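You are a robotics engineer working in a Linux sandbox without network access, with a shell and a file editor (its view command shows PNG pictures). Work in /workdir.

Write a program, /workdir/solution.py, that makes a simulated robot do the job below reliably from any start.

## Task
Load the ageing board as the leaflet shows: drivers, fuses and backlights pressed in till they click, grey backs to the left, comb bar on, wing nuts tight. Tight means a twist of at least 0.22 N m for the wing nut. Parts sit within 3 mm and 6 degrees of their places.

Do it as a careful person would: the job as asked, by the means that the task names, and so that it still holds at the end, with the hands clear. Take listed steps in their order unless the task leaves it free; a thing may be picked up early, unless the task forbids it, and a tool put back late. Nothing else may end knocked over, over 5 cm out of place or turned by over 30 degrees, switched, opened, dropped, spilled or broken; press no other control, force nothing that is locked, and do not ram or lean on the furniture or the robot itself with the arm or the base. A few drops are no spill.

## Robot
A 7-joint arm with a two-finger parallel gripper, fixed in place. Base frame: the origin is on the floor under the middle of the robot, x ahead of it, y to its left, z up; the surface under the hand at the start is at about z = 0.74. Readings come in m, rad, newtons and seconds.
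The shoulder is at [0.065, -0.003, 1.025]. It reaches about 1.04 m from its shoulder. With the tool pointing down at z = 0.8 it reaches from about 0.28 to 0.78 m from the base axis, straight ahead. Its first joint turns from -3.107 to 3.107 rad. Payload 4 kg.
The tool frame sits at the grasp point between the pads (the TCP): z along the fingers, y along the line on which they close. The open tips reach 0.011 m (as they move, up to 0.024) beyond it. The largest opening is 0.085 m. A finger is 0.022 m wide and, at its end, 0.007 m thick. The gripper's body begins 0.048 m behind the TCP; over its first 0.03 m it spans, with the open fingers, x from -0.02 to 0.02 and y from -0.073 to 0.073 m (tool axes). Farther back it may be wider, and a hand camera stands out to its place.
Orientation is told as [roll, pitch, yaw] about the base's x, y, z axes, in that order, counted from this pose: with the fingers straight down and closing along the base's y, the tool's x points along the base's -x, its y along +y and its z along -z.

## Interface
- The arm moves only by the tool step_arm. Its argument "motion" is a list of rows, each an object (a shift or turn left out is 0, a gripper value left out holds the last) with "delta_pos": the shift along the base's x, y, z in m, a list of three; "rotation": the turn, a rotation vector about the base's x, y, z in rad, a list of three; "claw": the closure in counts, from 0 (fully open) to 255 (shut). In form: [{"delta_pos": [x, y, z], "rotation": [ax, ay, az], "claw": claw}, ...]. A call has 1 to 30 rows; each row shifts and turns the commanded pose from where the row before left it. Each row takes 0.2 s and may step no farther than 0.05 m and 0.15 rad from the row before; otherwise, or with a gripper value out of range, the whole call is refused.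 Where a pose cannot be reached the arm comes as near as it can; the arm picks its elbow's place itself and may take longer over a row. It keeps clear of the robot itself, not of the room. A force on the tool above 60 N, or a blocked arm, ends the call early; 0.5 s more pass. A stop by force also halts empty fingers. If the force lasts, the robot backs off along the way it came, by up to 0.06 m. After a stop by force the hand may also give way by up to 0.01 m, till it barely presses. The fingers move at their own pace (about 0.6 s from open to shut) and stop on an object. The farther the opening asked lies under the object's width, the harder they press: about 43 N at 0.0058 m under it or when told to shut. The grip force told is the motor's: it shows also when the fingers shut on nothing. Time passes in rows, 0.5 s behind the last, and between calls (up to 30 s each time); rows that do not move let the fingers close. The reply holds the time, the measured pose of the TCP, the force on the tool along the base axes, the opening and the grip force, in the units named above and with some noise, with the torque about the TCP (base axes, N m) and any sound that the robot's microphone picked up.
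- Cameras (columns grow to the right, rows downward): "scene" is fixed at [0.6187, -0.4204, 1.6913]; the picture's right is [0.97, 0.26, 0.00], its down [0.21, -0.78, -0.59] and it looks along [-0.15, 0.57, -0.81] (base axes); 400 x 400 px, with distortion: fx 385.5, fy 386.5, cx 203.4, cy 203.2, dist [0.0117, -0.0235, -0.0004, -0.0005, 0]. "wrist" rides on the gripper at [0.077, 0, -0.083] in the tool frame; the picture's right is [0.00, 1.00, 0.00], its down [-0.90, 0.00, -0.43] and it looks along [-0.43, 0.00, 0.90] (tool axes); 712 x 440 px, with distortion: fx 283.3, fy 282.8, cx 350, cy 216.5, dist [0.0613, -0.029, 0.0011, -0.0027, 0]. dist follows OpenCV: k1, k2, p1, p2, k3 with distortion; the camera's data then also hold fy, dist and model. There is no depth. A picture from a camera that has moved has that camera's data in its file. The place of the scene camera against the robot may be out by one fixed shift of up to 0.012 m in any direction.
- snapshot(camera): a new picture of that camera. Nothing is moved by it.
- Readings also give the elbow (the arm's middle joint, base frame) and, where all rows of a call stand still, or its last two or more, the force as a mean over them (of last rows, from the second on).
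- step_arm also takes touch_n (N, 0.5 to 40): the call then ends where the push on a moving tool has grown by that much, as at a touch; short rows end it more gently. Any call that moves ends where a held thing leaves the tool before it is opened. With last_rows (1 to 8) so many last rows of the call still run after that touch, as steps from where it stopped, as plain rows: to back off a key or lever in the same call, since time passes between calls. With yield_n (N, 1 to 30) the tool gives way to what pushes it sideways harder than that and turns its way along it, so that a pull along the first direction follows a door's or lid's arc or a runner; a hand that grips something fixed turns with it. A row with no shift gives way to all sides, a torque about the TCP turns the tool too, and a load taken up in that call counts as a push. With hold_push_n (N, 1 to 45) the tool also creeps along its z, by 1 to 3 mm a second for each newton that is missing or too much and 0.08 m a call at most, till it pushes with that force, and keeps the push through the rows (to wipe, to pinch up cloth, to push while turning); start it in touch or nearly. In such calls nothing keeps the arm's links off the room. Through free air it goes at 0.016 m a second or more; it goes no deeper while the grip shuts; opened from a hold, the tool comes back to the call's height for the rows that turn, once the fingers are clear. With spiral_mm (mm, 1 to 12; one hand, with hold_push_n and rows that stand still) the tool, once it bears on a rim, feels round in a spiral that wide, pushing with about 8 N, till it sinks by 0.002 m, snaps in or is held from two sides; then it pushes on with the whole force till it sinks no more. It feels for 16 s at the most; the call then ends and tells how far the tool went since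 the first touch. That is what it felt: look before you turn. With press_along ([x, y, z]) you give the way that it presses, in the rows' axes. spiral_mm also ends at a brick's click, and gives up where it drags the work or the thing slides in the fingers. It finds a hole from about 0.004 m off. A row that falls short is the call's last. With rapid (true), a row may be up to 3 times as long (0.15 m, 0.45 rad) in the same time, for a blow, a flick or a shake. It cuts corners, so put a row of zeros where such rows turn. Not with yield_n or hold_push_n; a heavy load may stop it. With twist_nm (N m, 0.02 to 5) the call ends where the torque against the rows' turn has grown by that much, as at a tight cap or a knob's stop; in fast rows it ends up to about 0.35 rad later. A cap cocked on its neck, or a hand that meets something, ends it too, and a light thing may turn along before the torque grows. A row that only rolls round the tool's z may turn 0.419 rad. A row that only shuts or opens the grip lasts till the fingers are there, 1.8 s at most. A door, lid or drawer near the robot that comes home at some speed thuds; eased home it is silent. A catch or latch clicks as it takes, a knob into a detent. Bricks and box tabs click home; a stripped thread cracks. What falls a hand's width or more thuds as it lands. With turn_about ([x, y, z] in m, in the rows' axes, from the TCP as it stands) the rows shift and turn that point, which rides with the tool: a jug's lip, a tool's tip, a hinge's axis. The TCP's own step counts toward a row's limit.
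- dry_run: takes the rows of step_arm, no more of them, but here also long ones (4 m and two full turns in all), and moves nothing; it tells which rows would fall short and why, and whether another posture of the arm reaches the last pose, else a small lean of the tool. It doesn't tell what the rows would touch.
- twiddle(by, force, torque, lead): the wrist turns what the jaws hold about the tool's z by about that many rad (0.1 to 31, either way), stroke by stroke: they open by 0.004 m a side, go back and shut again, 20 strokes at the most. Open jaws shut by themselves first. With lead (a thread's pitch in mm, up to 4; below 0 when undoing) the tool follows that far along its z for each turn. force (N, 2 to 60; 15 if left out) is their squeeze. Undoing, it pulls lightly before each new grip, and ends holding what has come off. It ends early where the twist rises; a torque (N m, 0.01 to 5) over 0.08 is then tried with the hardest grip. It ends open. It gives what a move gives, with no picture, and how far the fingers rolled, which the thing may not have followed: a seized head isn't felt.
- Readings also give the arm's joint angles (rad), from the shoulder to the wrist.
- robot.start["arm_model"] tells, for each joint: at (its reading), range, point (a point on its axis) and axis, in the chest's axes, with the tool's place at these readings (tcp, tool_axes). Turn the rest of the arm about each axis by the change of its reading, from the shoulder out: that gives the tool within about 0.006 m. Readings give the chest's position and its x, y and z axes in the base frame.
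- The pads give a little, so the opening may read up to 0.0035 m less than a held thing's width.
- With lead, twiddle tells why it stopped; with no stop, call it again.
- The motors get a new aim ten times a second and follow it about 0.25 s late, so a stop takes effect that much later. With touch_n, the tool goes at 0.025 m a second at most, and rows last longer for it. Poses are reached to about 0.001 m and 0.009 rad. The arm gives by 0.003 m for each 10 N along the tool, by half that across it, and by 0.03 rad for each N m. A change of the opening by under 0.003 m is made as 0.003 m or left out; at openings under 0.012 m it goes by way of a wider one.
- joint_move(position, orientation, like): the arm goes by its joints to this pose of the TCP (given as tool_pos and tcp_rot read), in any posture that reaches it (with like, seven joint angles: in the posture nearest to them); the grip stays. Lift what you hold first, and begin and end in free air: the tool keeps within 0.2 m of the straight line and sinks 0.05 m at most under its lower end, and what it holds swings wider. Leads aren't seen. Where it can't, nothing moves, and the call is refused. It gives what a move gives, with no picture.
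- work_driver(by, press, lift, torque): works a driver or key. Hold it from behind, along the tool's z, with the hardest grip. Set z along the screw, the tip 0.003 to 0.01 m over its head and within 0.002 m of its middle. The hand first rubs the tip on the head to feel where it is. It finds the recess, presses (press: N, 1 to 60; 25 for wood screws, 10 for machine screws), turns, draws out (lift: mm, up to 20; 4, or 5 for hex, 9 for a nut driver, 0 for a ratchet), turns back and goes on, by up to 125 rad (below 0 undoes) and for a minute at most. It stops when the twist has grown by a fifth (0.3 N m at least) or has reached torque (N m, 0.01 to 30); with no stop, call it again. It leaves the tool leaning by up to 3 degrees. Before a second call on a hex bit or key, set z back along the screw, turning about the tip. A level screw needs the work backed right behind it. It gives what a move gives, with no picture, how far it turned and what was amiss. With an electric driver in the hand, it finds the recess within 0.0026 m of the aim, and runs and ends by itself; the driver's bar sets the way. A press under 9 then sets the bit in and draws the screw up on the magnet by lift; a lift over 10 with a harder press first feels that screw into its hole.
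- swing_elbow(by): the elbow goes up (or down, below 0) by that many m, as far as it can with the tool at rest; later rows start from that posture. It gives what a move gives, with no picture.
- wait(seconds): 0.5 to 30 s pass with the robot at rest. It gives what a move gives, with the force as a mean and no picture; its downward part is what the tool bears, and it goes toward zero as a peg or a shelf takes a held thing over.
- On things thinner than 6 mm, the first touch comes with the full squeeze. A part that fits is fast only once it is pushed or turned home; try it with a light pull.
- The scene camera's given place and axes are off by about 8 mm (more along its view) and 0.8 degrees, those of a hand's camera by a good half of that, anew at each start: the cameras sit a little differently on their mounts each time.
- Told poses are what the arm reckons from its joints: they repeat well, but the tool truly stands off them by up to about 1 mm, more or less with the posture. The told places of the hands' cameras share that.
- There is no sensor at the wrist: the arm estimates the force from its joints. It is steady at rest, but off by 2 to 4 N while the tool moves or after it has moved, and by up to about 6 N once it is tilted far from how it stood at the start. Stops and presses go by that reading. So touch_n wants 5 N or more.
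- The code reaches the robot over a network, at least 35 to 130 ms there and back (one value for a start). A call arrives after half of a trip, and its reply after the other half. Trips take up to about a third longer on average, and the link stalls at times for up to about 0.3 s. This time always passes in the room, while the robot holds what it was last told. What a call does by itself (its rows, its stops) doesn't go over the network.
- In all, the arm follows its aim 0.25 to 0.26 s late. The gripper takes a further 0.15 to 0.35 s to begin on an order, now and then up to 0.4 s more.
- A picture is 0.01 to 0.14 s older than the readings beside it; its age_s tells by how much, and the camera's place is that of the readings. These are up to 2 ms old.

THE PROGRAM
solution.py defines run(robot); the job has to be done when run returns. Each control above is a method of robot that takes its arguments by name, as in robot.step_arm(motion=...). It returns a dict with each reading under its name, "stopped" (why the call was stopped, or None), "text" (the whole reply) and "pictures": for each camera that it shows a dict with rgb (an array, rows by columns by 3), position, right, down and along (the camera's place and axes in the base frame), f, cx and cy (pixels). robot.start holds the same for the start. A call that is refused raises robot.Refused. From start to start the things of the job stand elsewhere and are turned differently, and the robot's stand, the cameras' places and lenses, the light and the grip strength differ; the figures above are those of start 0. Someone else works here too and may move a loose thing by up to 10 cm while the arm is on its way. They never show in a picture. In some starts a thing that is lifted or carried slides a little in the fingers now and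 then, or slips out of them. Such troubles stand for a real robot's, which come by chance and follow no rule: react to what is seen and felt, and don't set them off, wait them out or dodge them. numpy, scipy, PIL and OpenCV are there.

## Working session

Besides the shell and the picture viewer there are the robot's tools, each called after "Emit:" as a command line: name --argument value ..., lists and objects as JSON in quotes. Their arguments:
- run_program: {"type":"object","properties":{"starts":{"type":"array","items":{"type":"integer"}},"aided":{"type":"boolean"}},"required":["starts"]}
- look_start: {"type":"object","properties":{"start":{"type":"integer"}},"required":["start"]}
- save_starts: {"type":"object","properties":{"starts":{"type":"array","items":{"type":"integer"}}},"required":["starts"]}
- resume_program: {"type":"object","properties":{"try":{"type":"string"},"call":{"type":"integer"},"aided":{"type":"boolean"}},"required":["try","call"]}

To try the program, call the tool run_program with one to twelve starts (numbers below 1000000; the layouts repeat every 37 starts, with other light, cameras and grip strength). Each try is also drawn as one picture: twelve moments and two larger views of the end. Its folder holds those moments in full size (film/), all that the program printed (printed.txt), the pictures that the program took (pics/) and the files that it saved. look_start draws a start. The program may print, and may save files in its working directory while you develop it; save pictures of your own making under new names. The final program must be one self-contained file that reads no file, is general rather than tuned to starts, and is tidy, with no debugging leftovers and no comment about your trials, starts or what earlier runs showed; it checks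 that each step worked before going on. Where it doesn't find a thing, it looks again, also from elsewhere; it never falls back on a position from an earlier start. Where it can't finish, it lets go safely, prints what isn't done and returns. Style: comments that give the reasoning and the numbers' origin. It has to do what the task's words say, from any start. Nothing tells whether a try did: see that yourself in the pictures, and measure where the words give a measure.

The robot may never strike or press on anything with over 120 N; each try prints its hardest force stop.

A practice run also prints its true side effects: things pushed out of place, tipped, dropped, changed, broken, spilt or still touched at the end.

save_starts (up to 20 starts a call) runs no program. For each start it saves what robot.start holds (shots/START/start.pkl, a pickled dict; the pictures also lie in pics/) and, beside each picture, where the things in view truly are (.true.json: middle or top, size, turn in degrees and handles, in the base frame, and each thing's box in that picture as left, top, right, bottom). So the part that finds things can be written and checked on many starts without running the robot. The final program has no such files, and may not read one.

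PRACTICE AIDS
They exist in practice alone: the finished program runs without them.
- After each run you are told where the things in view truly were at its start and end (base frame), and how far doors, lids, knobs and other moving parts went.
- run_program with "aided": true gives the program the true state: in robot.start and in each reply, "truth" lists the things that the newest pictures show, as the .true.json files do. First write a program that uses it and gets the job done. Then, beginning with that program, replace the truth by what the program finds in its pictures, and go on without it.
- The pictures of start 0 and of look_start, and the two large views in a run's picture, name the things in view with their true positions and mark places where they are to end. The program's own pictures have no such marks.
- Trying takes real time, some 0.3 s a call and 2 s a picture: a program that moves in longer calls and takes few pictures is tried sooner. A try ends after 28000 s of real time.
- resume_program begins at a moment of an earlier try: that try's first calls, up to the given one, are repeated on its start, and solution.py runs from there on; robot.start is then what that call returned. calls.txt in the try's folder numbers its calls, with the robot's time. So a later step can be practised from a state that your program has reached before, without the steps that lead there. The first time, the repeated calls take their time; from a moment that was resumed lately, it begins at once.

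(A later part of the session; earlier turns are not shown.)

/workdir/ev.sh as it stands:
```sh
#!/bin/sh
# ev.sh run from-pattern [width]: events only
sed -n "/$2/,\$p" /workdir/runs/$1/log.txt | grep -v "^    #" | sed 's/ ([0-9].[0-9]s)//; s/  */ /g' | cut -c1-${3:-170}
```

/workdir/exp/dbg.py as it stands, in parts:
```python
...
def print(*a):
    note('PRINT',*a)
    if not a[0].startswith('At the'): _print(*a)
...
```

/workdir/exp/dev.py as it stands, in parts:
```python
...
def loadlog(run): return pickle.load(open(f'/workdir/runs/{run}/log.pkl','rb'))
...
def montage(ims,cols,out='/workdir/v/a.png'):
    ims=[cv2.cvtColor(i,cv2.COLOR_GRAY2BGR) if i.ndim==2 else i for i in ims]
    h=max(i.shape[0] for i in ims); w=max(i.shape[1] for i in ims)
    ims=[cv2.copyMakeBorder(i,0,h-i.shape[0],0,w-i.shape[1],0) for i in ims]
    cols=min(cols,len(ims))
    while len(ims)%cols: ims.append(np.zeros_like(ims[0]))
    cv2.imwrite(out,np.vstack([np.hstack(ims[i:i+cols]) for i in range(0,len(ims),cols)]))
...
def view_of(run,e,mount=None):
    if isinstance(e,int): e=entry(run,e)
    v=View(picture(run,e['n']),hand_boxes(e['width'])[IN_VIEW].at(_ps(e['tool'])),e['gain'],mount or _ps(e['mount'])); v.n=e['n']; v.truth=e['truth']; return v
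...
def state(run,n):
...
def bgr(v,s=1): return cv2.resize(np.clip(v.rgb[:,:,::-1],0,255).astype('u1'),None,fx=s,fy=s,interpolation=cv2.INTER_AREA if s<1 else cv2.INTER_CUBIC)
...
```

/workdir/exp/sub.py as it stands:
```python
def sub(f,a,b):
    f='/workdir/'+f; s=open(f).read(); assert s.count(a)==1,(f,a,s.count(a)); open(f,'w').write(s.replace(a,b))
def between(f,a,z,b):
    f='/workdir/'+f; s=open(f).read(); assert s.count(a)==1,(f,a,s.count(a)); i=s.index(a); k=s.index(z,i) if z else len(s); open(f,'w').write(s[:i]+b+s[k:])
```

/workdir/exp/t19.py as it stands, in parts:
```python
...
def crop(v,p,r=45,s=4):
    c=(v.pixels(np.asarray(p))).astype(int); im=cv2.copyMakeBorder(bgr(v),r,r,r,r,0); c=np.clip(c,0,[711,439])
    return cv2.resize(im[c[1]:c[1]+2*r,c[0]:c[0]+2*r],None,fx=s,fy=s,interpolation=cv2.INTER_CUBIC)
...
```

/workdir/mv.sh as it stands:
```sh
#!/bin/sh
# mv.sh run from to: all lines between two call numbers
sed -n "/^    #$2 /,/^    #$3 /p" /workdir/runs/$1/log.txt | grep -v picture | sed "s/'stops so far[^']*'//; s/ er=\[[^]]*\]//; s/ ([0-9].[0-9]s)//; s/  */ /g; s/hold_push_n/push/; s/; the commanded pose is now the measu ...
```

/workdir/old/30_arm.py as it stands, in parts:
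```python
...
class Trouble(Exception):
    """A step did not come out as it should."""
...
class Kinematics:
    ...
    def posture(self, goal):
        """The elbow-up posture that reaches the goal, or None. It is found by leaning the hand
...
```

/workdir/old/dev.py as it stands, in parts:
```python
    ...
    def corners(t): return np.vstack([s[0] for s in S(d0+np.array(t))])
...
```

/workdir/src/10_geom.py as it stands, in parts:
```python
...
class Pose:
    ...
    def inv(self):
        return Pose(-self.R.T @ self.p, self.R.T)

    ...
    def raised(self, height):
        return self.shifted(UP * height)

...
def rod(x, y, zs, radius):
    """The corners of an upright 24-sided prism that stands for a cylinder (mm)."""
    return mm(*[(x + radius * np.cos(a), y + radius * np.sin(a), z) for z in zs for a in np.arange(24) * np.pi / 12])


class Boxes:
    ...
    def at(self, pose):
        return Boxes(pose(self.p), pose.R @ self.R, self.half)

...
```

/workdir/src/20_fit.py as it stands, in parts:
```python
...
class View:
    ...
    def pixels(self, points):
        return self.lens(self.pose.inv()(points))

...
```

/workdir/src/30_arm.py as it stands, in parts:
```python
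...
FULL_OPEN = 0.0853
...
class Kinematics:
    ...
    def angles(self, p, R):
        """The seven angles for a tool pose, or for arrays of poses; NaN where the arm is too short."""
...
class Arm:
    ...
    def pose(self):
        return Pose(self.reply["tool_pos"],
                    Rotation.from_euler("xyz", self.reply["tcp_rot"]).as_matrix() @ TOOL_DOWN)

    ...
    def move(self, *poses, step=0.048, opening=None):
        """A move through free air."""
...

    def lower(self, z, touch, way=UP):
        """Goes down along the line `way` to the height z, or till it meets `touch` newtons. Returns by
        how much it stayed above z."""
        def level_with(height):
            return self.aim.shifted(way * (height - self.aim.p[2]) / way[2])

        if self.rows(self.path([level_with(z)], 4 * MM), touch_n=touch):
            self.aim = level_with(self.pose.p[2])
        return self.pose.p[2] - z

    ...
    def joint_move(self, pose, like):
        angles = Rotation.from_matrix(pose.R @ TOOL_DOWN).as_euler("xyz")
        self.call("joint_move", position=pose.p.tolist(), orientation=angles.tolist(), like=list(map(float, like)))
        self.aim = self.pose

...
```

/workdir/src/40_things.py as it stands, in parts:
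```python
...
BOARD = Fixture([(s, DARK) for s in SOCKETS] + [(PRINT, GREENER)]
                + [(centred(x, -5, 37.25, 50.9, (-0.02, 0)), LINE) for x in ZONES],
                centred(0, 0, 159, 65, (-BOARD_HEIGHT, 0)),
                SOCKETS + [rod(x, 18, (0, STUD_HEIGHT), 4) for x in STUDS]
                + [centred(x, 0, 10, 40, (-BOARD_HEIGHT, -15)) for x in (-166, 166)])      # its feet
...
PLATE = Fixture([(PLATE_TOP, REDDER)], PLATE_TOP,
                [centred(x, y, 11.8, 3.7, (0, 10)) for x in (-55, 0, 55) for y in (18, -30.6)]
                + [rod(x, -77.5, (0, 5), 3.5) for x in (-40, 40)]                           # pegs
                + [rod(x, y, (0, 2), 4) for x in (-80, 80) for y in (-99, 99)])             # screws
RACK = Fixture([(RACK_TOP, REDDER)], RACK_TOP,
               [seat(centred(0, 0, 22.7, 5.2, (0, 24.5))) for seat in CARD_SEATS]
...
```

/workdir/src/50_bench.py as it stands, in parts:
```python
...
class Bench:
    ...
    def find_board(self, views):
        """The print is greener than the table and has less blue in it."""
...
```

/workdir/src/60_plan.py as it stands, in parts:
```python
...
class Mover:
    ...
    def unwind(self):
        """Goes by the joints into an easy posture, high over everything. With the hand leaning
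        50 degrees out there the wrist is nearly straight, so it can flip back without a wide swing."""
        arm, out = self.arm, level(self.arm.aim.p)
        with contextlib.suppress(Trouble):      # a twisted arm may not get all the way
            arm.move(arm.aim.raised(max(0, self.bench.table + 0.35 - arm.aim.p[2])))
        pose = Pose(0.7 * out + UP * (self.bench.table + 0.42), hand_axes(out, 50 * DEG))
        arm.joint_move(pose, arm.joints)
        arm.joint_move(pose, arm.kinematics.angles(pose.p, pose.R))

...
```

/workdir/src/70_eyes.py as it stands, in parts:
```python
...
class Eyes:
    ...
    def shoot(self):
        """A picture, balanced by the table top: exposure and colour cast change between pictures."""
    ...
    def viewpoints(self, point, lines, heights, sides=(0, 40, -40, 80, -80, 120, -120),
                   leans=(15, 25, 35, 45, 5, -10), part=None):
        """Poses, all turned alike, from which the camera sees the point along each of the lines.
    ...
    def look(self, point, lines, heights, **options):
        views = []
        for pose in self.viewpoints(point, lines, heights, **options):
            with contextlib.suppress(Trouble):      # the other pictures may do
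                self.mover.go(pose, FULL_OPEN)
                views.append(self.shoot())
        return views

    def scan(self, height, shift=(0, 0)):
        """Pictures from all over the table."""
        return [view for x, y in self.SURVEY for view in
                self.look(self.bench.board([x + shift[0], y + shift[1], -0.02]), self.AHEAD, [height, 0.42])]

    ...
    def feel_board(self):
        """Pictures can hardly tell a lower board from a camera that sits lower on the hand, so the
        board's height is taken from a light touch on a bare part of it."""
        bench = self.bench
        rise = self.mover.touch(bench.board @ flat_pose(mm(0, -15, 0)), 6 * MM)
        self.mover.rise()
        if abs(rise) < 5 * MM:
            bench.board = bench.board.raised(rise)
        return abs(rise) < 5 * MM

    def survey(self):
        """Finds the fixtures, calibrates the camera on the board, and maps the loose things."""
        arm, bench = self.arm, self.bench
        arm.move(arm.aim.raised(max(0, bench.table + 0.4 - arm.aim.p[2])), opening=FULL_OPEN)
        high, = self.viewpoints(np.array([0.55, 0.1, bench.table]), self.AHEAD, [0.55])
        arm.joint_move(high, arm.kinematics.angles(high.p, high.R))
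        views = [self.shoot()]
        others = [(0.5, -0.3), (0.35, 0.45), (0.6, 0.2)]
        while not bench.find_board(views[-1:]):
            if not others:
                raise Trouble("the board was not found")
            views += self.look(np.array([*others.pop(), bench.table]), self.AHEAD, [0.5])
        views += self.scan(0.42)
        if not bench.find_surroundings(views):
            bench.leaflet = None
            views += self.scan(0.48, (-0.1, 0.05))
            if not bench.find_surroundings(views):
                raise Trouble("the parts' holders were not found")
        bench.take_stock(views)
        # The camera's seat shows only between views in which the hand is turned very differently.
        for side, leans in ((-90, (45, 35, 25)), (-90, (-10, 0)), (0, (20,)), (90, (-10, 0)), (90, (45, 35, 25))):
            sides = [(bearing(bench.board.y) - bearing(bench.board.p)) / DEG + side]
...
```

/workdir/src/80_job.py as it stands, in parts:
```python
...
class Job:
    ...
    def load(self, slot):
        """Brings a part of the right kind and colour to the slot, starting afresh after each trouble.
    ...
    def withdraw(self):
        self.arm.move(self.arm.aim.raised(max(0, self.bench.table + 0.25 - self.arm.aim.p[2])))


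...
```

```bash
cd /workdir; cat runs/040_start199/log.txt | cut -c1-600; cat runs/040_start199/calls.txt | cut -c1-300; python sm.py 040 | cut -c1-420
```

```text
    #1 5 t=1 p=[   7.   376.4 1105.3] e=[  0.    0.  -34.7] er=[0.  0.1 0. ] F=[ 0.9 -0.7 -0.2] Tz=-0.05 w=85.2 ["out of reach, approached as far as the arm can: row 1 (row 1: the arm would meet the robot's body; short by 0.009 m and 0.0 rad)"]
  !! Eyes.survey: Trouble('the arm does not reach')
PRINT Stopped: the arm does not reach.
    #2 4 t=3 p=[   6.9  376.5 1105. ] e=[-0.1  0.1 -0.3] er=[-0.1 -0.1  0. ] F=[ 0.81 -0.63 -0.2 ] Tz=-0.06 w=85.2 
PRINT Not done: the whole job
END cpu 0
1 1.2 s step_arm
2 2.6 s step_arm
## 040_start163 t 1880 unwinds 0 forcestops 0 
  left wing nut #542: NOPLAN SHOVE x0.81 (w37 d2.2 40>-35s) SHOVE x0.85 (w37 d2.2 50>-26s) SHOVE x0.85 (w36 d3.2 0>0s) !is not where it was#592 x0.85 (w37 d3.2 0>64s) x0.78 (w38 d10.7 -0>-0H) 
  right wing nut #725: (w38 d2.6 -20>42s) SHOVE x x0.79 (w37 d2.4 -15>-15s) SHOVE x0.83 NOPLAN SHOVE x0.84 (w38 d5.0 -0>-0H) 
## 040_start196 t 1653 unwinds 0 forcestops 0 
## 040_start197 t 2002 unwinds 0 forcestops 0 
  green card 1 #380: (w3 d10.9 0>-0H) slip#388 x0.31 x0.45 x0.44 x x0.85 (w3 d9.1 10>10s) x0.98 (w3 d7.5 60>-30s) (w3 d10.7 10>10H) 
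## 040_start198 t 1734 unwinds 0 forcestops 0 
  white driver #99: NOPLAN (w30 d5.5 10>10s) (w18 d11.0 10>10H) x0.70 (w30 d5.5 10>10s) x0.97 (w30 d4.6 60>-30s) x0.94 (w14 d10.9 -40>50H) 
## 040_start199 t 3 unwinds 0 forcestops 0 
## 040_start200 t 2893 unwinds 0 forcestops 0 
  green driver #165: (w24 d9.0 60>-30H) !is not where it was#169 x0.94 (w24 d10.0 20>20s) x0.96 (w24 d9.0 60>-30H) 
  fuse white zone #269: (w5 d9.2 -5>-5H) slip#278 x0.92 (w5 d6.9 -5r7>-6H) 
  green card 2 #431: (w3 d10.9 -0>-0H) slip#440 x0.82 NOPLAN NOPLAN NOPLAN NOPLAN SHOVE x0.82 NOPLAN NOPLAN NOPLAN NOPLAN SHOVE x0.80 NOPLAN NOPLAN NOPLAN NOPLAN SHOVE x0.84 NOPLAN ...(w3 d10.9 -0>-0H)
  left spacer tube #673: (w18 d11.0 10>10H) slip#681 x0.83 (w18 d10.8 10>10H) 
  left wing nut #755: NOPLAN SHOVE x0.82 NOPLAN SHOVE x0.85 NOPLAN SHOVE x0.79 NOPLAN SHOVE x0.78 NOPLAN SHOVE x0.88 (w37 d1.9 40>-36s) !something keeps the finger#841 x0.85 (w37 d1.7 30>-33s) !something keeps the finger#857 x0.86 (w37 d2.0 30>-33s) ...FAILED
  right wing nut #988: (w38 d2.6 -20>42s) SHOVE x0.78 NOPLAN SHOVE x0.84 (w37 d3.4 -0>63s) !is not in the fingers as i#1033 x0.82 NOPLAN SHOVE x0.84 (w37 d4.1 0>63s) x0.87 (w38 d6.4 -0>-0s) x0.84 (w38 d4.4 55>-38s) x0.82 (w38 d10.7 -0>-0H) 
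  left wing nut #1227: x0.88 (w37 d2.2 30>-32s) !something keeps the finger#1242 x0.88 (w37 d2.0 30>-33s) !something keeps the finger#1258 x0.87 (w37 d1.7 30>-33s) !something keeps the finger#1274 x0.88 (w37 d1.9 30>-33s) !something keeps the finger#1290 x0.90 (w37 d1.8 -30>33s) !something keeps the finger#1309 x0.89 (w37 d2.0 40>-35s) SHOVE x0.87 (w37 d2.0 30>-33s) !something keeps the finger#1342 x0.88 ...FAILED
## 040_start201 t 1939 unwinds 0 forcestops 0 
  fuse white zone #280: (w5 d9.2 -5>-5H) slip#288 x0.74 (w19 d4.4 0>0s) x0.74 (w19 d3.1 55>-35s) slip#329 x0.78 (w19 d3.1 55>-35s) (w5 d10.0 -0>0H) 
  orange card 2 #564: (w3 d10.9 0>-0H) slip#570 x1.00 (w3 d10.9 0r5>-2H) 
## 040_start202 t 1550 unwinds 0 forcestops 0 
## 040_start203 t 1787 unwinds 0 forcestops 0 
  orange driver #231: NOPLAN NOPLAN NOPLAN NOPLAN SHOVE x0.95 (w30 d5.0 20>20s) x0.97 (w24 d9.4 65>-25H) 
  white card 2 #379: (w3 d10.9 -0>-0H) slip#385 x0.94 (w3 d10.9 -15>-15H) 
  left wing nut #621: (w38 d6.1 35>-27s) slip#632 x0.90 (w38 d6.2 -0>-0s) x0.93 (w38 d4.1 -40>53s) x0.87 (w38 d10.7 -0>-0H) 
  right wing nut #795: (w38 d3.6 -10>52s) SHOVE x0.80 (w37 d3.5 0>64s) x0.82 (w38 d10.7 -0>-0H) 
## 040_start204 t 1766 unwinds 0 forcestops 0 
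  white driver #89: (w22 d3.9 15>28s) x0.91 (w30 d4.5 55>-35s) x0.93 (w14 d11.0 50>-40H) !is not where it was#138 x0.85 (w14 d11.0 50>-40H) 
  fuse white zone #246: (w5 d9.2 -5>-5H) slip#256 x0.72 (w19 d4.4 0>-0s) x0.82 (w19 d3.1 55>-35s) (w5 d9.2 -5>-5H) 
## 040_start205 t 2007 unwinds 0 forcestops 0 
  white driver #89: (w30 d5.9 5>16s) x0.91 (w30 d4.7 50>-40s) slip#124 x0.99 (w30 d5.4 15>15s) x0.96 (w30 d4.6 50>-40s) x0.93 (w14 d11.0 50>-40H) 
  left wing nut #621: (w38 d2.0 30>-32s) SHOVE x x x0.32 x0.73 NOPLAN SHOVE x0.80 (w37 d3.0 0>0s) SHOVE x0.86 (w38 d5.5 -5>-5s) !is not in the fingers as i#699 x0.81 (w38 d3.4 -30>63s) x0.78 (w38 d10.7 0>0H) 
## 040_start206 t 1598 unwinds 0 forcestops 0 
```

Emit:
save_starts --starts '[199,236,273,310,347,384,421,458,495,532,569,606,643,680,717,754,791,828,865,902]'

```text
shots/199: start.pkl, pics/000_scene.true.json, pics/000_wrist.true.json
shots/236: start.pkl, pics/000_scene.true.json, pics/000_wrist.true.json
shots/273: start.pkl, pics/000_scene.true.json, pics/000_wrist.true.json
shots/310: start.pkl, pics/000_scene.true.json, pics/000_wrist.true.json
shots/347: start.pkl, pics/000_scene.true.json, pics/000_wrist.true.json
shots/384: start.pkl, pics/000_scene.true.json, pics/000_wrist.true.json
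shots/421: start.pkl, pics/000_scene.true.json, pics/000_wrist.true.json
shots/458: start.pkl, pics/000_scene.true.json, pics/000_wrist.true.json
shots/495: start.pkl, pics/000_scene.true.json, pics/000_wrist.true.json
shots/532: start.pkl, pics/000_scene.true.json, pics/000_wrist.true.json
shots/569: start.pkl, pics/000_scene.true.json, pics/000_wrist.true.json
shots/606: start.pkl, pics/000_scene.true.json, pics/000_wrist.true.json
shots/643: start.pkl, pics/000_scene.true.json, pics/000_wrist.true.json
shots/680: start.pkl, pics/000_scene.true.json, pics/000_wrist.true.json
shots/717: start.pkl, pics/000_scene.true.json, pics/000_wrist.true.json
shots/754: start.pkl, pics/000_scene.true.json, pics/000_wrist.true.json
shots/791: start.pkl, pics/000_scene.true.json, pics/000_wrist.true.json
shots/828: start.pkl, pics/000_scene.true.json, pics/000_wrist.true.json
shots/865: start.pkl, pics/000_scene.true.json, pics/000_wrist.true.json
shots/902: start.pkl, pics/000_scene.true.json, pics/000_wrist.true.json
```

```bash
cd /workdir && python - <<'E'
import pickle,glob,numpy as np
np.set_printoptions(precision=2,suppress=True,linewidth=200)
for f in sorted(glob.glob('shots/*/start.pkl'),key=lambda f:int(f.split('/')[1])):
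    k=int(f.split('/')[1]); s=pickle.load(open(f,'rb'))
    if k>=199 or k<8: print(k,np.array(s['tool_pos']),np.array(s['tcp_rot']),np.array(s['joint angles']),np.array(s['chest position']).round(3))
E
for d in runs/03[4-9]_* runs/04*; do grep -m1 "#1 " $d/log.txt | cut -c1-80; done | awk '{print $2}' | sort | uniq -c
```

```text
0 [0.22 0.31 1.13] [0. 0. 0.] [ 1.07  0.07 -0.01  1.53  0.    1.54  2.06] [-0.   -0.    1.02]
1 [0.36 0.32 1.09] [0. 0. 0.] [ 0.82  0.3   0.01  1.36 -0.    1.48  2.33] [-0.   -0.    1.02]
2 [0.42 0.2  1.06] [ 0.01  0.   -0.01] [-0.04  0.32 -0.74  1.51  0.21  1.4   2.42] [ 0.   -0.    1.02]
3 [0.19 0.32 1.12] [0. 0. 0.] [ 1.18  0.09 -0.01  1.53  0.    1.52  1.96] [-0.    0.    1.02]
4 [0.25 0.29 1.11] [0. 0. 0.] [ 0.99  0.06 -0.    1.59  0.    1.49  2.15] [ 0.   -0.    1.02]
5 [0.11 0.36 1.1 ] [0. 0. 0.] [ 1.41  0.12 -0.03  1.54  0.    1.48  1.7 ] [-0.   -0.    1.02]
6 [ 0.45 -0.31  1.08] [0. 0. 0.] [-0.45  0.45  0.38  1.18 -0.16  1.54 -2.34] [ 0.   -0.    1.02]
7 [0.47 0.28 1.05] [0. 0. 0.] [ 0.41  0.47 -0.3   1.26  0.14  1.43  2.44] [-0.    0.    1.02]
199 [0.01 0.38 1.09] [0. 0. 0.] [ 1.67  0.16 -0.04  1.54  0.01  1.43  1.43] [-0.    0.    1.02]
236 [-0.01  0.38  1.09] [0. 0. 0.] [ 1.7   0.17 -0.06  1.54  0.01  1.43  1.39] [-0.   -0.    1.02]
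273 [0.28 0.38 1.05] [0. 0. 0.] [ 1.    0.31 -0.06  1.48  0.02  1.35  2.08] [ 0.   -0.    1.02]
310 [0.23 0.4  1.08] [ 0. -0.  0.] [ 1.13  0.29 -0.04  1.39  0.01  1.46  1.96] [0.   0.   1.02]
347 [0.19 0.32 1.11] [0. 0. 0.] [ 1.18  0.09 -0.    1.56  0.    1.49  1.96] [0.   0.   1.02]
384 [0.17 0.34 1.12] [0. 0. 0.] [ 1.23  0.1  -0.04  1.51  0.    1.54  1.88] [-0.   -0.    1.02]
421 [0.19 0.42 1.04] [0. 0. 0.] [ 1.25  0.32 -0.01  1.49  0.01  1.33  1.88] [ 0.   -0.    1.02]
458 [0.35 0.29 1.11] [ 0. -0.  0.] [0.79 0.24 0.01 1.37 0.   1.52 2.36] [0.   0.   1.02]
495 [0.42 0.29 1.08] [0. 0. 0.] [ 0.58  0.37 -0.14  1.31  0.05  1.47  2.42] [ 0.   -0.    1.02]
532 [0.15 0.35 1.12] [0. 0. 0.] [ 1.31  0.1  -0.01  1.5   0.    1.54  1.83] [0.   0.   1.02]
569 [0.2  0.32 1.13] [0. 0. 0.] [ 1.15  0.08 -0.01  1.5   0.    1.56  1.99] [-0.   -0.    1.02]
606 [0.19 0.33 1.11] [0. 0. 0.] [ 1.2   0.09 -0.    1.56  0.    1.5   1.94] [ 0.   -0.    1.02]
643 [0.36 0.12 1.14] [0. 0. 0.] [ 0.15  0.02 -0.22  1.53  0.01  1.59  2.77] [-0.   -0.    1.02]
680 [0.16 0.43 1.06] [0. 0. 0.] [ 1.28  0.33 -0.09  1.42  0.03  1.4   1.77] [-0.    0.    1.02]
717 [-0.01  0.38  1.1 ] [0. 0. 0.] [ 1.73  0.16 -0.01  1.49  0.    1.49  1.4 ] [-0.    0.    1.02]
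754 [0.44 0.32 1.08] [0. 0. 0.] [ 0.65  0.45 -0.07  1.17  0.03  1.52  2.43] [-0.    0.    1.02]
791 [0.21 0.39 1.07] [0. 0. 0.] [ 1.18  0.27 -0.02  1.48  0.01  1.4   1.94] [0.   0.   1.02]
828 [0.24 0.38 1.11] [0. 0. 0.] [ 1.13  0.25  0.01  1.37 -0.    1.52  2.01] [-0.   -0.    1.02]
865 [0.37 0.05 1.13] [-0. -0.  0.] [-1.03  0.43 -1.76  1.55  0.43  1.67  2.44] [-0.    0.    1.02]
902 [0.35 0.15 1.13] [ 0. -0.  0.] [ 0.27  0.02 -0.22  1.55  0.    1.56  2.66] [-0.   -0.    1.02]
     31 4
     22 5
      4 6
```

```bash
cd /workdir && ./ev.sh 040_start200 "== left wing nut" 150 | grep -v "match\|examine\|push 2\|blocker\|recovered\|!!" | head -60
```

```text
== left wing nut
 plan NONE [752.5 125.3 751.5] [55.1 -0.6 90.4]
 drag ('[767.4 90.1 774.8] [104.7 11.6 176.9]', array([-10., 39., 0.]))
 ENTER white wing nut [746.6 144.5 751.2] [ 29.9 -17.3 90.4]
 plan NONE [746.6 144.5 751.2] [ 29.9 -17.3 90.4]
 drag ('[756.1 114. 774.4] [104.7 11.6 176.9]', array([-18., 68., 0.]))
 ENTER white wing nut [737.1 160.6 751.7] [ 29.9 -17.7 88.5]
 plan NONE [737.1 160.6 751.7] [ 29.9 -17.7 88.5]
 drag ('[748.5 135.5 782.2] [120.6 -10.4 173.9]', array([-10., 17., 0.]))
 ENTER white wing nut [736.5 162.1 751.1] [ 28.6 -17.4 89.4]
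 plan NONE [736.5 162.1 751.1] [ 28.6 -17.4 89.4]
 drag ('[748. 123.1 770.4] [105.3 -11.6 176.9]', array([-5., 19., 0.]))
 ENTER white wing nut [733.3 163.2 751.4] [ 25.7 -16.5 89.8]
 plan NONE [733.3 163.2 751.4] [ 25.7 -16.5 89.8]
 drag ('[743.7 126.8 770.2] [ 14.7 -3.1 -168.4]', array([-31., 116., 0.]))
 ENTER white wing nut [749.6 195.8 751.4] [-43.9 -17.5 90.4]
 plan wing nut w=37/47 d=1.9 yaw 32 lean 40 roll -0 -> stage yaw -46 lean -36 at [423. 200. 745.] tilt 15
 refit #839 wing nut share 0.90 moved [-0.1 0.5 -0. ] rot [ 0. -0. 0.] 
PRINT At the left wing nut: something keeps the fingers off the wing nut.
 ENTER white wing nut [749.7 196.1 751. ] [136.9 17.5 -89.1]
 plan wing nut w=37/47 d=1.7 yaw 33 lean 30 roll -0 -> stage yaw -44 lean -33 at [425. 200. 746.] tilt 28 (12.1s)
 refit #855 wing nut share 0.76 moved [-0.3 0. -0. ] rot [ 0. 0. -0.4] 
PRINT At the left wing nut: something keeps the fingers off the wing nut.
 ENTER white wing nut [749.4 196.1 751.3] [136.9 17.4 -89.5]
 plan wing nut w=37/47 d=2.0 yaw 33 lean 30 roll -0 -> stage yaw -15 lean -33 at [505. 121. 746.] tilt 28 (11.8s)
 refit #871 wing nut share 0.84 moved [-0.4 -0.2 -0. ] rot [-0. 0. -0.3] 
PRINT At the left wing nut: something keeps the fingers off the wing nut.
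 ENTER white wing nut [749.4 196. 751.1] [-43.3 -17.8 89.4]
 plan wing nut w=37/47 d=1.7 yaw 33 lean 35 roll -0 -> stage yaw -46 lean -40 at [423. 200. 745.] tilt 15 (10.1s)
 refit #887 wing nut share 0.86 moved [-0.3 -0.1 -0. ] rot [ 0. 0. -0.1] 
PRINT At the left wing nut: something keeps the fingers off the wing nut.
 ENTER white wing nut [749.6 196.1 751. ] [136.9 17.5 -89.4]
 plan wing nut w=37/47 d=2.0 yaw -147 lean -10 roll 0 -> stage yaw -46 lean 53 at [555. 479. 746.] tilt 28
 drag ('[758.6 158.6 770.3] [119.7 11.6 176.9]', array([-10., 17., 0.]))
 ENTER white wing nut [749.6 196.2 751.2] [-43.1 -16.9 90.7]
 plan wing nut w=37/47 d=1.9 yaw 33 lean 45 roll 0 -> stage yaw -16 lean -31 at [503. 121. 745.] tilt 15
 refit #920 wing nut share 0.87 moved [-0.4 -0.1 -0. ] rot [-0. 0. -0.2] 
PRINT At the left wing nut: something keeps the fingers off the wing nut.
 ENTER white wing nut [749.6 196. 750.9] [-42.9 -17.2 89.8]
 plan wing nut w=37/47 d=1.8 yaw 33 lean 30 roll 0 -> stage yaw -44 lean -33 at [425. 200. 746.] tilt 28
 drag ('[758.6 158.4 770.3] [119.7 11.6 176.9]', array([-10., 17., 0.]))
 ENTER white wing nut [749.7 196. 751.2] [-43.4 -17.3 89.9]
 plan wing nut w=37/47 d=1.9 yaw 33 lean 40 roll 0 -> stage yaw -45 lean -36 at [423. 200. 745.] tilt 15 (10.2s)
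 refit #952 wing nut share 0.90 moved [-0.4 0.2 -0. ] rot [ 0. -0. -0.1] 
PRINT At the left wing nut: something keeps the fingers off the wing nut.
 ENTER white wing nut [749.6 196. 751.2] [-43.2 -17.1 89.7]
 plan wing nut w=37/47 d=2.0 yaw 33 lean 40 roll 0 -> stage yaw -45 lean -35 at [423. 200. 745.] tilt 15 (10.0s)
 refit #968 wing nut share 0.88 moved [-0.2 0.2 -0. ] rot [ 0. -0. -0.] 
PRINT At the left wing nut: something keeps the fingers off the wing nut.
 ENTER white wing nut [749.7 195.9 751.5] [136.8 17.6 -89.4]
 plan wing nut w=37/47 d=1.7 yaw 33 lean 40 roll 0 -> stage yaw -46 lean -35 at [423. 200. 745.] tilt 15 (10.4s)
 refit #984 wing nut share 0.88 moved [-0.2 0. 0. ] rot [ 0.1 -0. -0.1] 
PRINT At the left wing nut: something keeps the fingers off the wing nut.
FAILED left wing nut (197.1s)
== right wing nut
 plan wing nut w=38/48 d=2.6 yaw 24 lean -20 roll 0 -> stage yaw -92 lean 42 at [580. 25. 746.] tilt 28
 drag ('[644.1 103.9 773.5] [-135. 0. 180.]', array([-49., -49., 0.]))
 ENTER white wing nut [578.1 55.9 747.4] [-103.4 17.3 -90.2]
 plan NONE [578.1 55.9 747.4] [-103.4 17.3 -90.2]
 drag ('[608.7 41.5 768.6] [-120. 0. -180.]', array([-61., 35., 0.]))
```

```bash
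cd /workdir && ./mv.sh 040_start200 838 843 200; ./mv.sh 040_start200 902 912 200; cat > /tmp/a.py <<'E'
exec(open('/workdir/exp/dev.py').read())
run='040_start200'
ns=[e['n'] for e in loadlog(run) if 844<=e['n']<=856]
j=state(run,ns[0]); ims=[]
for n in ns:
    v=view_of(run,n); ims.append(crop(v,[.752,.175,.75],70,4))
montage(ims,4)
print(ns,j.bench.plate.inv()(np.array([.7496,.196,.751])))
E
python /tmp/a.py
```

```text
 #838 5 t=1664 p=[735.2 181.2 804.3] e=[-0.6 -0.2 -0.3] F=[-0.43 -2.01 -1.54] w=46.4 
 refit #839 wing nut share 0.90 moved [-0.1 0.5 -0. ] rot [ 0. -0. 0.] 
 #840 4 t=1666 p=[735.3 181.5 794.5] e=[-0.5 -0.4 -0.1] F=[-2.65 -3.42 0.93] w=46.4 
 #841 8{'touch_n': 7} t=1668 p=[737.2 182.5 784.2] e=[ 1.5 0.7 18.2] F=[ 0.3 -1.8 -1.7] w=46.4 ['touch']
 !! Job.pick: Trouble('something keeps the fingers off the wing nut')
PRINT At the left wing nut: something keeps the fingers off the wing nut.
 #842 6 t=1670 p=[735.8 181.2 818.9] e=[ 0.1 -0.6 -0.3] F=[-1.16 -3. -1.6 ] w=46.4 
 recovered likely [749.5 196.3 751.3] [-43.8 -17.5 90.4]
 examine for white wing nut at [743. 189. 751.]
 #843 5 t=1671 p=[735.4 181.6 898.8] e=[-0.3 -0.1 -0.3] F=[-2.62 -2.39 -0.11] w=46.4 
 #902 4 t=1802 p=[759.2 157.3 781.4] e=[ 0.6 -1.3 -0.4] F=[-0.8 -4.39 2.59] w=0.0 
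 #903 4{'touch_n': 7} t=1804 p=[760.3 155.6 771.6] e=[ 1.6 -2.7 2.8] F=[-0.1 -4.2 5.7] w=0.0 
 #904 4 t=1805 p=[760.4 155.6 771.4] e=[ 1.1 -2.8 0.9] F=[ 0.64 -4.15 3.54] w=0.0 
 push 2 F=[ 0.64 -4.15 3.54] 
 #905 5{'touch_n': 15} t=1807 p=[760.2 155.5 771.2] e=[ 10.9 -20.2 0.7] F=[-0.4 -1.8 2.5] w=0.0 ['touch']
 #906 4 t=1808 p=[761.8 153.7 769.8] e=[ 0.1 0.8 -1.4] F=[-3.24 -2.23 -0.12] w=0.0 
 #907 6 t=1810 p=[760.1 152.6 804.8] e=[ 0. 0.5 -1.1] F=[-2.13 -1.72 0.21] w=0.0 
 examine for white wing nut at [733. 206. 751.]
 #908 4 t=1811 p=[760.3 152.7 825. ] e=[ 0.2 0.5 -0.7] F=[-0.99 -1.76 0.99] w=0.0 
 #909 14 t=1815 p=[605. 187.9 860.4] e=[ 0.2 0.2 -0.6] F=[-0.8 -4.22 -0.57] w=84.8 
 #911 4 t=1816 p=[604.7 187.9 900.5] e=[-0.2 0.2 -0.4] F=[-0.26 -2.86 0.87] w=84.8 
 #912 8 t=1818 p=[737. 212.3 899.6] e=[ 0.3 0.3 -1.4] F=[-2.64 -1.68 -0.91] w=84.8 
[846, 850, 852, 855] [-0.064  0.092  0.007]
```

View /workdir/v/a.png

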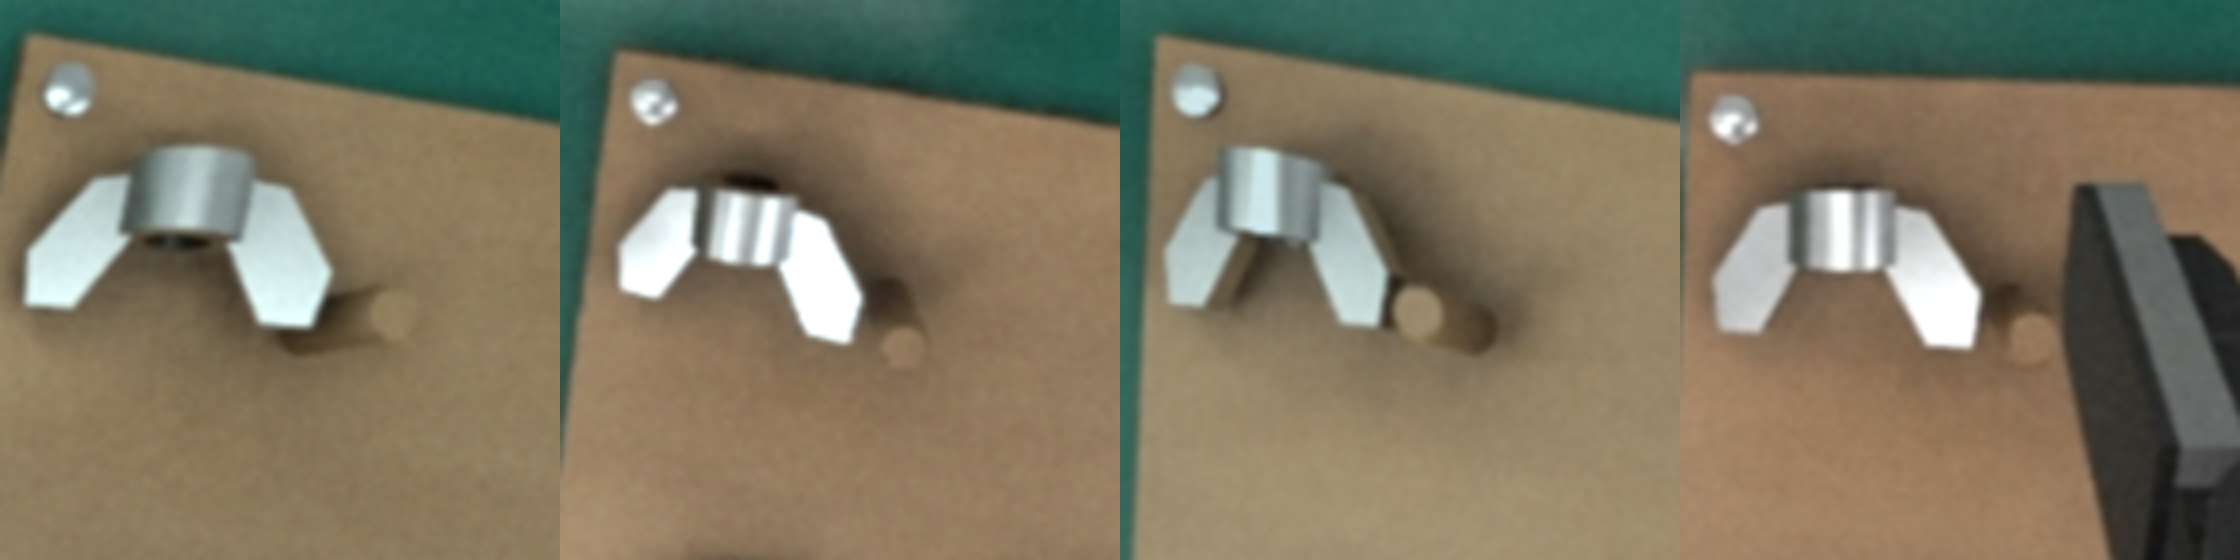

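```bash
cd /workdir && cat > /tmp/a.py <<'E'
exec(open('/workdir/exp/dev.py').read())
from scipy.optimize import least_squares
run='040_start200'
ns=[846,850,852,855]; j=state(run,ns[0]); b=j.bench
V=[view_of(run,n) for n in ns]
obs=[(393,316),(903-560,348),(1416-1120,313),(2031-1680,335)]
P=[v.pixels(np.array([.752,.175,.75])).astype(int)-70+(np.array(o)+0.5)/4-0.5 for v,o in zip(V,obs)]
r=least_squares(lambda x:np.concatenate([v.pixels(x)-p for v,p in zip(V,P)]),[.754,.168,.76]); print(b.plate.inv()(r.x)*1e3,r.fun)
def wire(v,im,B,s,col):
    for c in B.corners():
        if ((c-v.pose.p)@v.pose.z).min()<0.03: continue
        q=((v.pixels(c)+0.5)*s).astype(np.int32); cv2.polylines(im,[cv2.convexHull(q)],True,col,1)
ims=[]
for n in [e['n'] for e in loadlog(run) if 990<e['n']<1010][:2]:
    v=view_of(run,n); im=bgr(v,2); wire(v,im,PLATE.fittings.at(b.plate)+BOARD.fittings.at(b.board)[-4:],2,(0,0,255)); ims.append(im)
montage(ims,1)
E
python /tmp/a.py
```

```text
[-39.961  74.65   19.321] [-0.268 -0.805 -0.636  0.039  0.294 -0.05   0.639  0.684]
```

View /workdir/v/a.png

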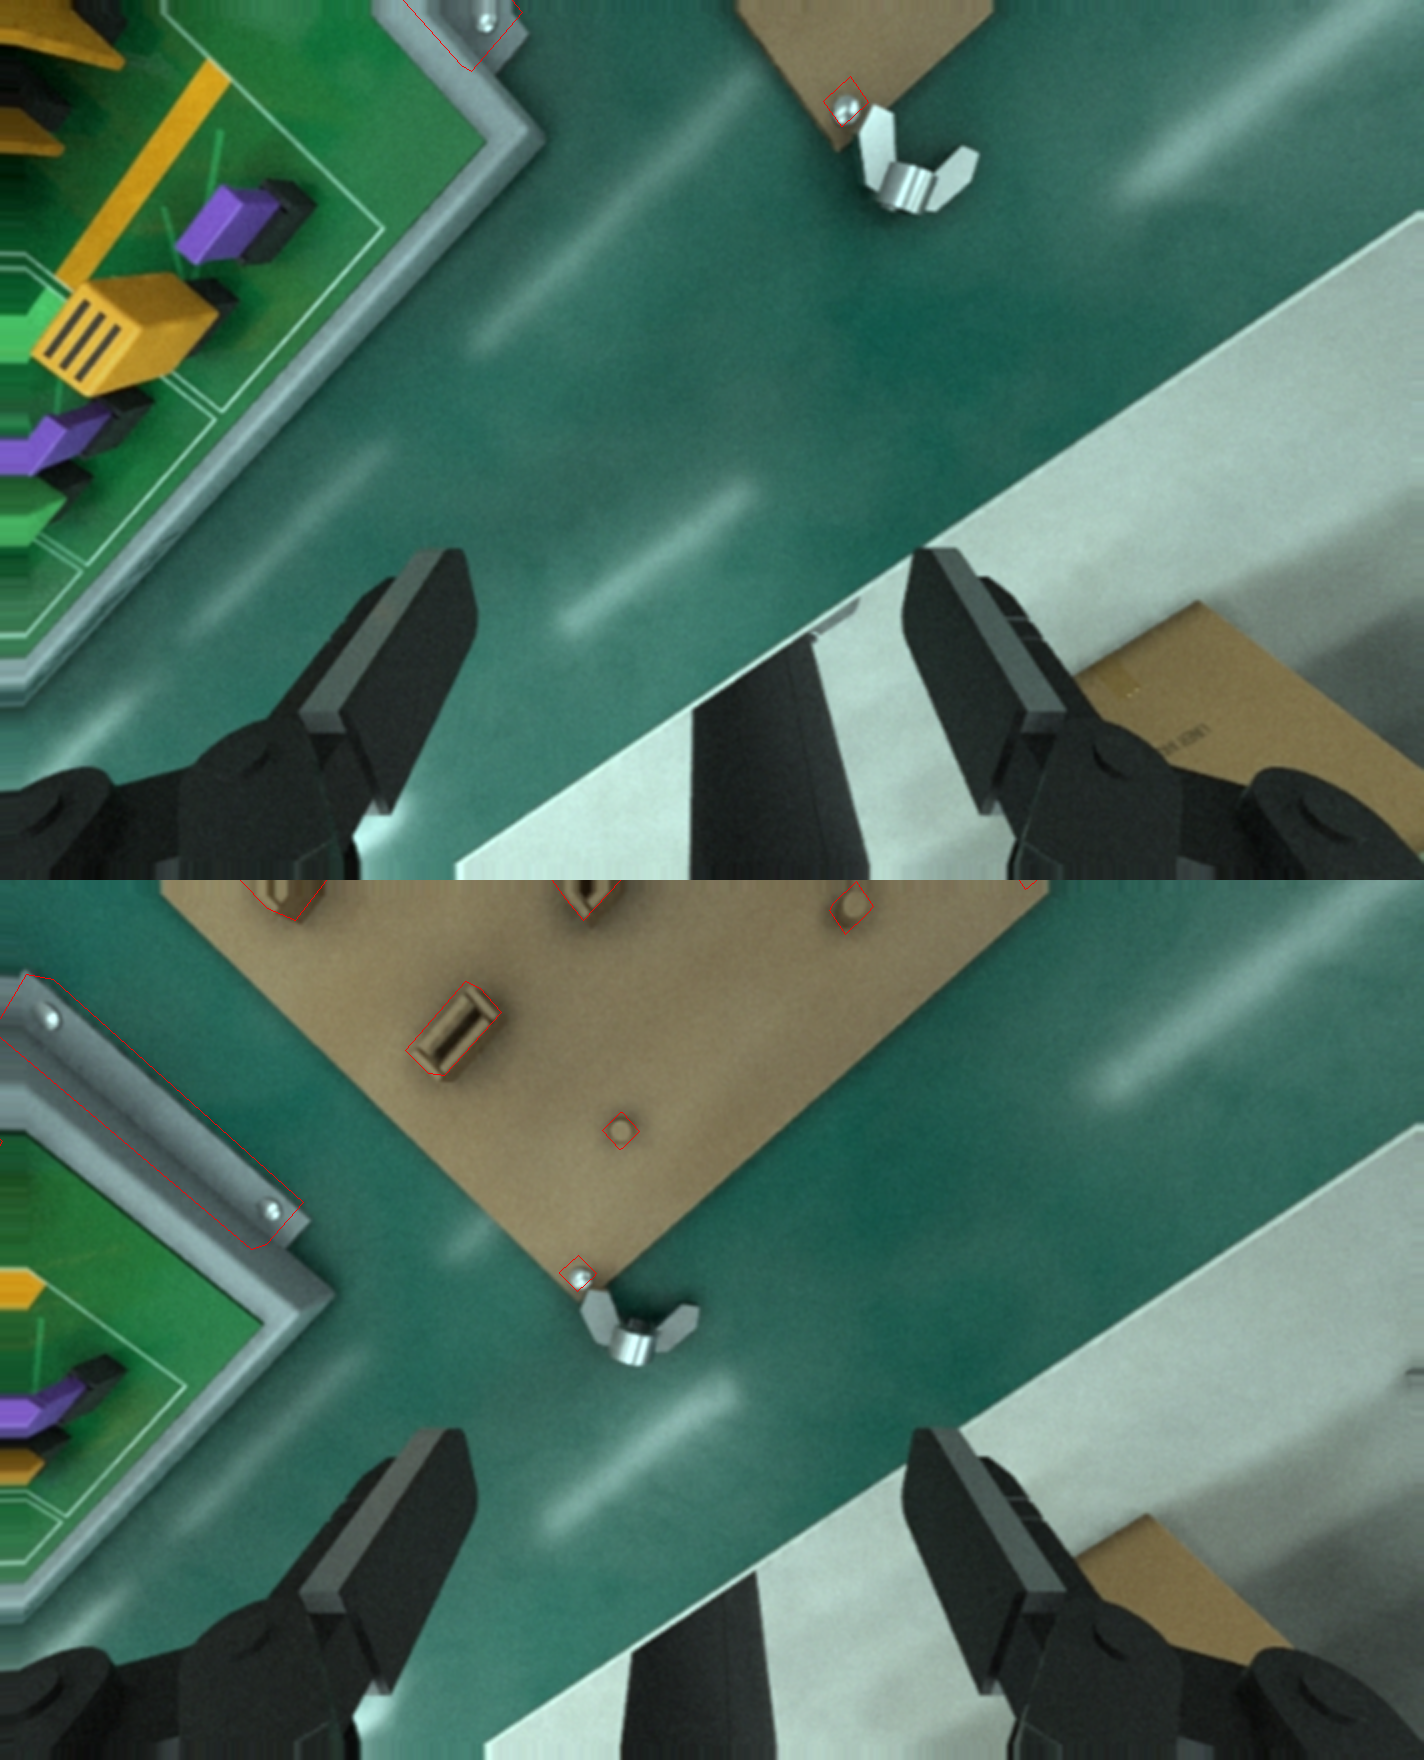

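```bash
cd /workdir && grep -H "out of reach" runs/03[4-9]_*/log.txt runs/04*/log.txt | cut -c1-330 | head -20; python - <<'E'
exec(open('exp/sub.py').read())
sub('src/40_things.py','''                + [rod(x, -77.5, (0, 5), 3.5) for x in (-40, 40)]                           # pegs
                + [rod(x, y, (0, 2), 4) for x in (-80, 80) for y in (-99, 99)])             # screws
''','''                + [rod(x, y, (0, z), 3.5) for x in (-40, 40) for y, z in ((-77.5, 5), (74.4, 20))]      # pegs
                + [rod(x, y, (0, 2), 4) for x in (-80, 80) for y in (-99, 99)])                         # screws
''')
sub('src/70_eyes.py','''        arm, bench = self.arm, self.bench
        arm.move(arm.aim.raised(max(0, bench.table + 0.4 - arm.aim.p[2])), opening=FULL_OPEN)
        high, = self.viewpoints(np.array([0.55, 0.1, bench.table]), self.AHEAD, [0.55])
        arm.joint_move(high, arm.kinematics.angles(high.p, high.R))
        views = [self.shoot()]
        others = [(0.5, -0.3), (0.35, 0.45), (0.6, 0.2)]
        while not bench.find_board(views[-1:]):
            if not others:
                raise Trouble("the board was not found")
            views += self.look(np.array([*others.pop(), bench.table]), self.AHEAD, [0.5])
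        views += self.scan(0.42)
''','''        bench = self.bench
        views = [self.spot_board()] + self.scan(0.42)
''')
sub('src/70_eyes.py','''    def survey(self):
''','''    def spot_board(self):
        """Looks from high up till a picture shows the board, and returns that. The arm goes there by its
        joints, which also takes it out of an awkward posture."""
        arm, bench = self.arm, self.bench
        arm.climb(bench.table + 0.4)
        for x, y in ((0.55, 0.1), (0.6, 0.2), (0.35, 0.45), (0.5, -0.3)):
            for pose in self.viewpoints(np.array([x, y, bench.table]), self.AHEAD, [0.55, 0.5]):
                with contextlib.suppress(Trouble):
                    arm.joint_move(pose, arm.kinematics.angles(pose.p, pose.R))
            if bench.find_board([view := self.shoot()]):
                return view
        raise Trouble("the board was not found")

    def survey(self):
''')
sub('src/30_arm.py','''    def lower(self, z''','''    def climb(self, z):
        """Goes straight up to the height z, or as far as the joints and the robot's own body let it."""
        with contextlib.suppress(Trouble):
            self.move(self.aim.raised(max(0, z - self.aim.p[2])))

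    def lower(self, z''')
sub('src/60_plan.py','''        with contextlib.suppress(Trouble):      # a twisted arm may not get all the way
            arm.move(arm.aim.raised(max(0, self.bench.table + 0.35 - arm.aim.p[2])))
''','''        arm.climb(self.bench.table + 0.35)
''')
sub('src/80_job.py','self.arm.move(self.arm.aim.raised(max(0, self.bench.table + 0.25 - self.arm.aim.p[2])))','self.arm.climb(self.bench.table + 0.25)')
E
./ev.sh 040_start200 "== green backlight 2" 150 | grep -v "match\|examine\|push 2\|blocker\|recovered\|!!\|NONE" | head -40
```

```text
runs/040_start199/log.txt:    #1 5 t=1 p=[   7.   376.4 1105.3] e=[  0.    0.  -34.7] er=[0.  0.1 0. ] F=[ 0.9 -0.7 -0.2] Tz=-0.05 w=85.2 ["out of reach, approached as far as the arm can: row 1 (row 1: the arm would meet the robot's body; short by 0.009 m and 0.0 rad)"]
== green backlight 2
 plan backlight w=3/14 d=10.9 yaw -25 lean -0 roll -0 -> HOME yaw 14 lean -0 at [536. 323. 763.] tilt 0
 refit #434 backlight share 1.00 moved [ 1.6 -0.8 -0.1] rot [1. 1. 0.2] 
PRINT At the green backlight 2: a move was stopped: stopped in row 12: the held thing left the tool; the commanded pose is now the measured one.
 ENTER green backlight [416.1 497.5 744.9] [-16.3 -15.6 81.4]
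 drag ('[360.6 441.8 775.7] [ 135. 0. -180.]', array([85., 85., 0.]))
 ENTER green backlight [417.4 497.1 745.9] [-18. -16.6 81.9]
 drag ('[359.9 441.1 776.4] [ 135. 0. -180.]', array([85., 85., 0.]))
 ENTER green backlight [417.4 497. 746. ] [-18.1 -16.6 81.8]
 drag ('[359.1 440.3 776.5] [ 135. 0. -180.]', array([85., 85., 0.]))
 ENTER green backlight [417.7 497. 745.7] [-18.5 -16.5 81.9]
 drag ('[359.1 440.4 776.2] [ 135. 0. -180.]', array([85., 85., 0.]))
 ENTER green backlight [417.8 497. 746. ] [-18.9 -16.7 82. ]
 plan backlight w=38/44 d=1.8 yaw 23 lean 10 roll 17 -> stage yaw -63 lean 18 at [180. 693. 744.] tilt 90
 refit #536 backlight share 0.95 moved [ 0.1 0.2 -0.3] rot [ 0. -0. -0.1] 
 in_hand #544 foot d(tool)=[ 0.6 -0.5 -0.4] rot [-0.1 0.5 -0.9] share 0.98/1.00 
 sink True d=[ 0.1 0.7 -2.9]
 ENTER green backlight [180.6 693.9 741.2] [-71.6 0. 90. ]
 plan backlight w=38/48 d=1.7 yaw -64 lean 65 roll 0 -> stage yaw 72 lean -25 at [283. 522. 744.] tilt 0
 refit #557 backlight share 0.86 moved [-0.5 -0. 0.1] rot [ 0. -0. 0.1] 
 in_hand #568 foot d(tool)=[ 0.2 -0.1 0.5] rot [ 0.1 -0.2 -0.2] share 0.88/0.92 
 sink True d=[-0. 0.5 -0.3]
 plan backlight w=3/14 d=10.9 yaw -16 lean -0 roll -0 -> HOME yaw 14 lean -0 at [536. 323. 763.] tilt 0
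 refit #575 backlight share 0.98 moved [ 0.1 -0.1 0. ] rot [ 0. 0. -0.5] 
 in_hand #584 foot d(tool)=[ 0. 0.9 -0.1] rot [0. 0.1 0. ] share 0.91/0.91 
 board_near #584 d=[ 0.2 -0.3 0.1]
 line_up tool home [539.2 326.9 856. ]
 seat green backlight 2 True d=[-0.5 -0.4 1.6]
 refit #591 backlight share 0.90 moved [-0.6 -0.9 0.1] rot [-0. -0.1 -0.1] 
 loaded (105.9s)
== green backlight 3
 plan backlight w=3/14 d=10.9 yaw -22 lean -0 roll -0 -> HOME yaw 16 lean -0 at [555. 305. 763.] tilt 0
 refit #594 backlight share 0.82 moved [-0.1 0.6 -0.1] rot [-1.1 -1.1 -0.1] 
 in_hand #603 foot d(tool)=[1.3 0.5 6.3] rot [0.1 0.7 0. ] share 0.92/0.92 
 board_near #603 d=[ 0.1 -0. 0.1]
 line_up tool home [557.7 308.5 863.5]
 seat green backlight 3 True d=[-1.2 -1.3 -0.8]
 refit #612 backlight share 0.94 moved [-0. -0.6 0. ] rot [-0. -0. 0.1] 
 loaded
== orange backlight 1
```

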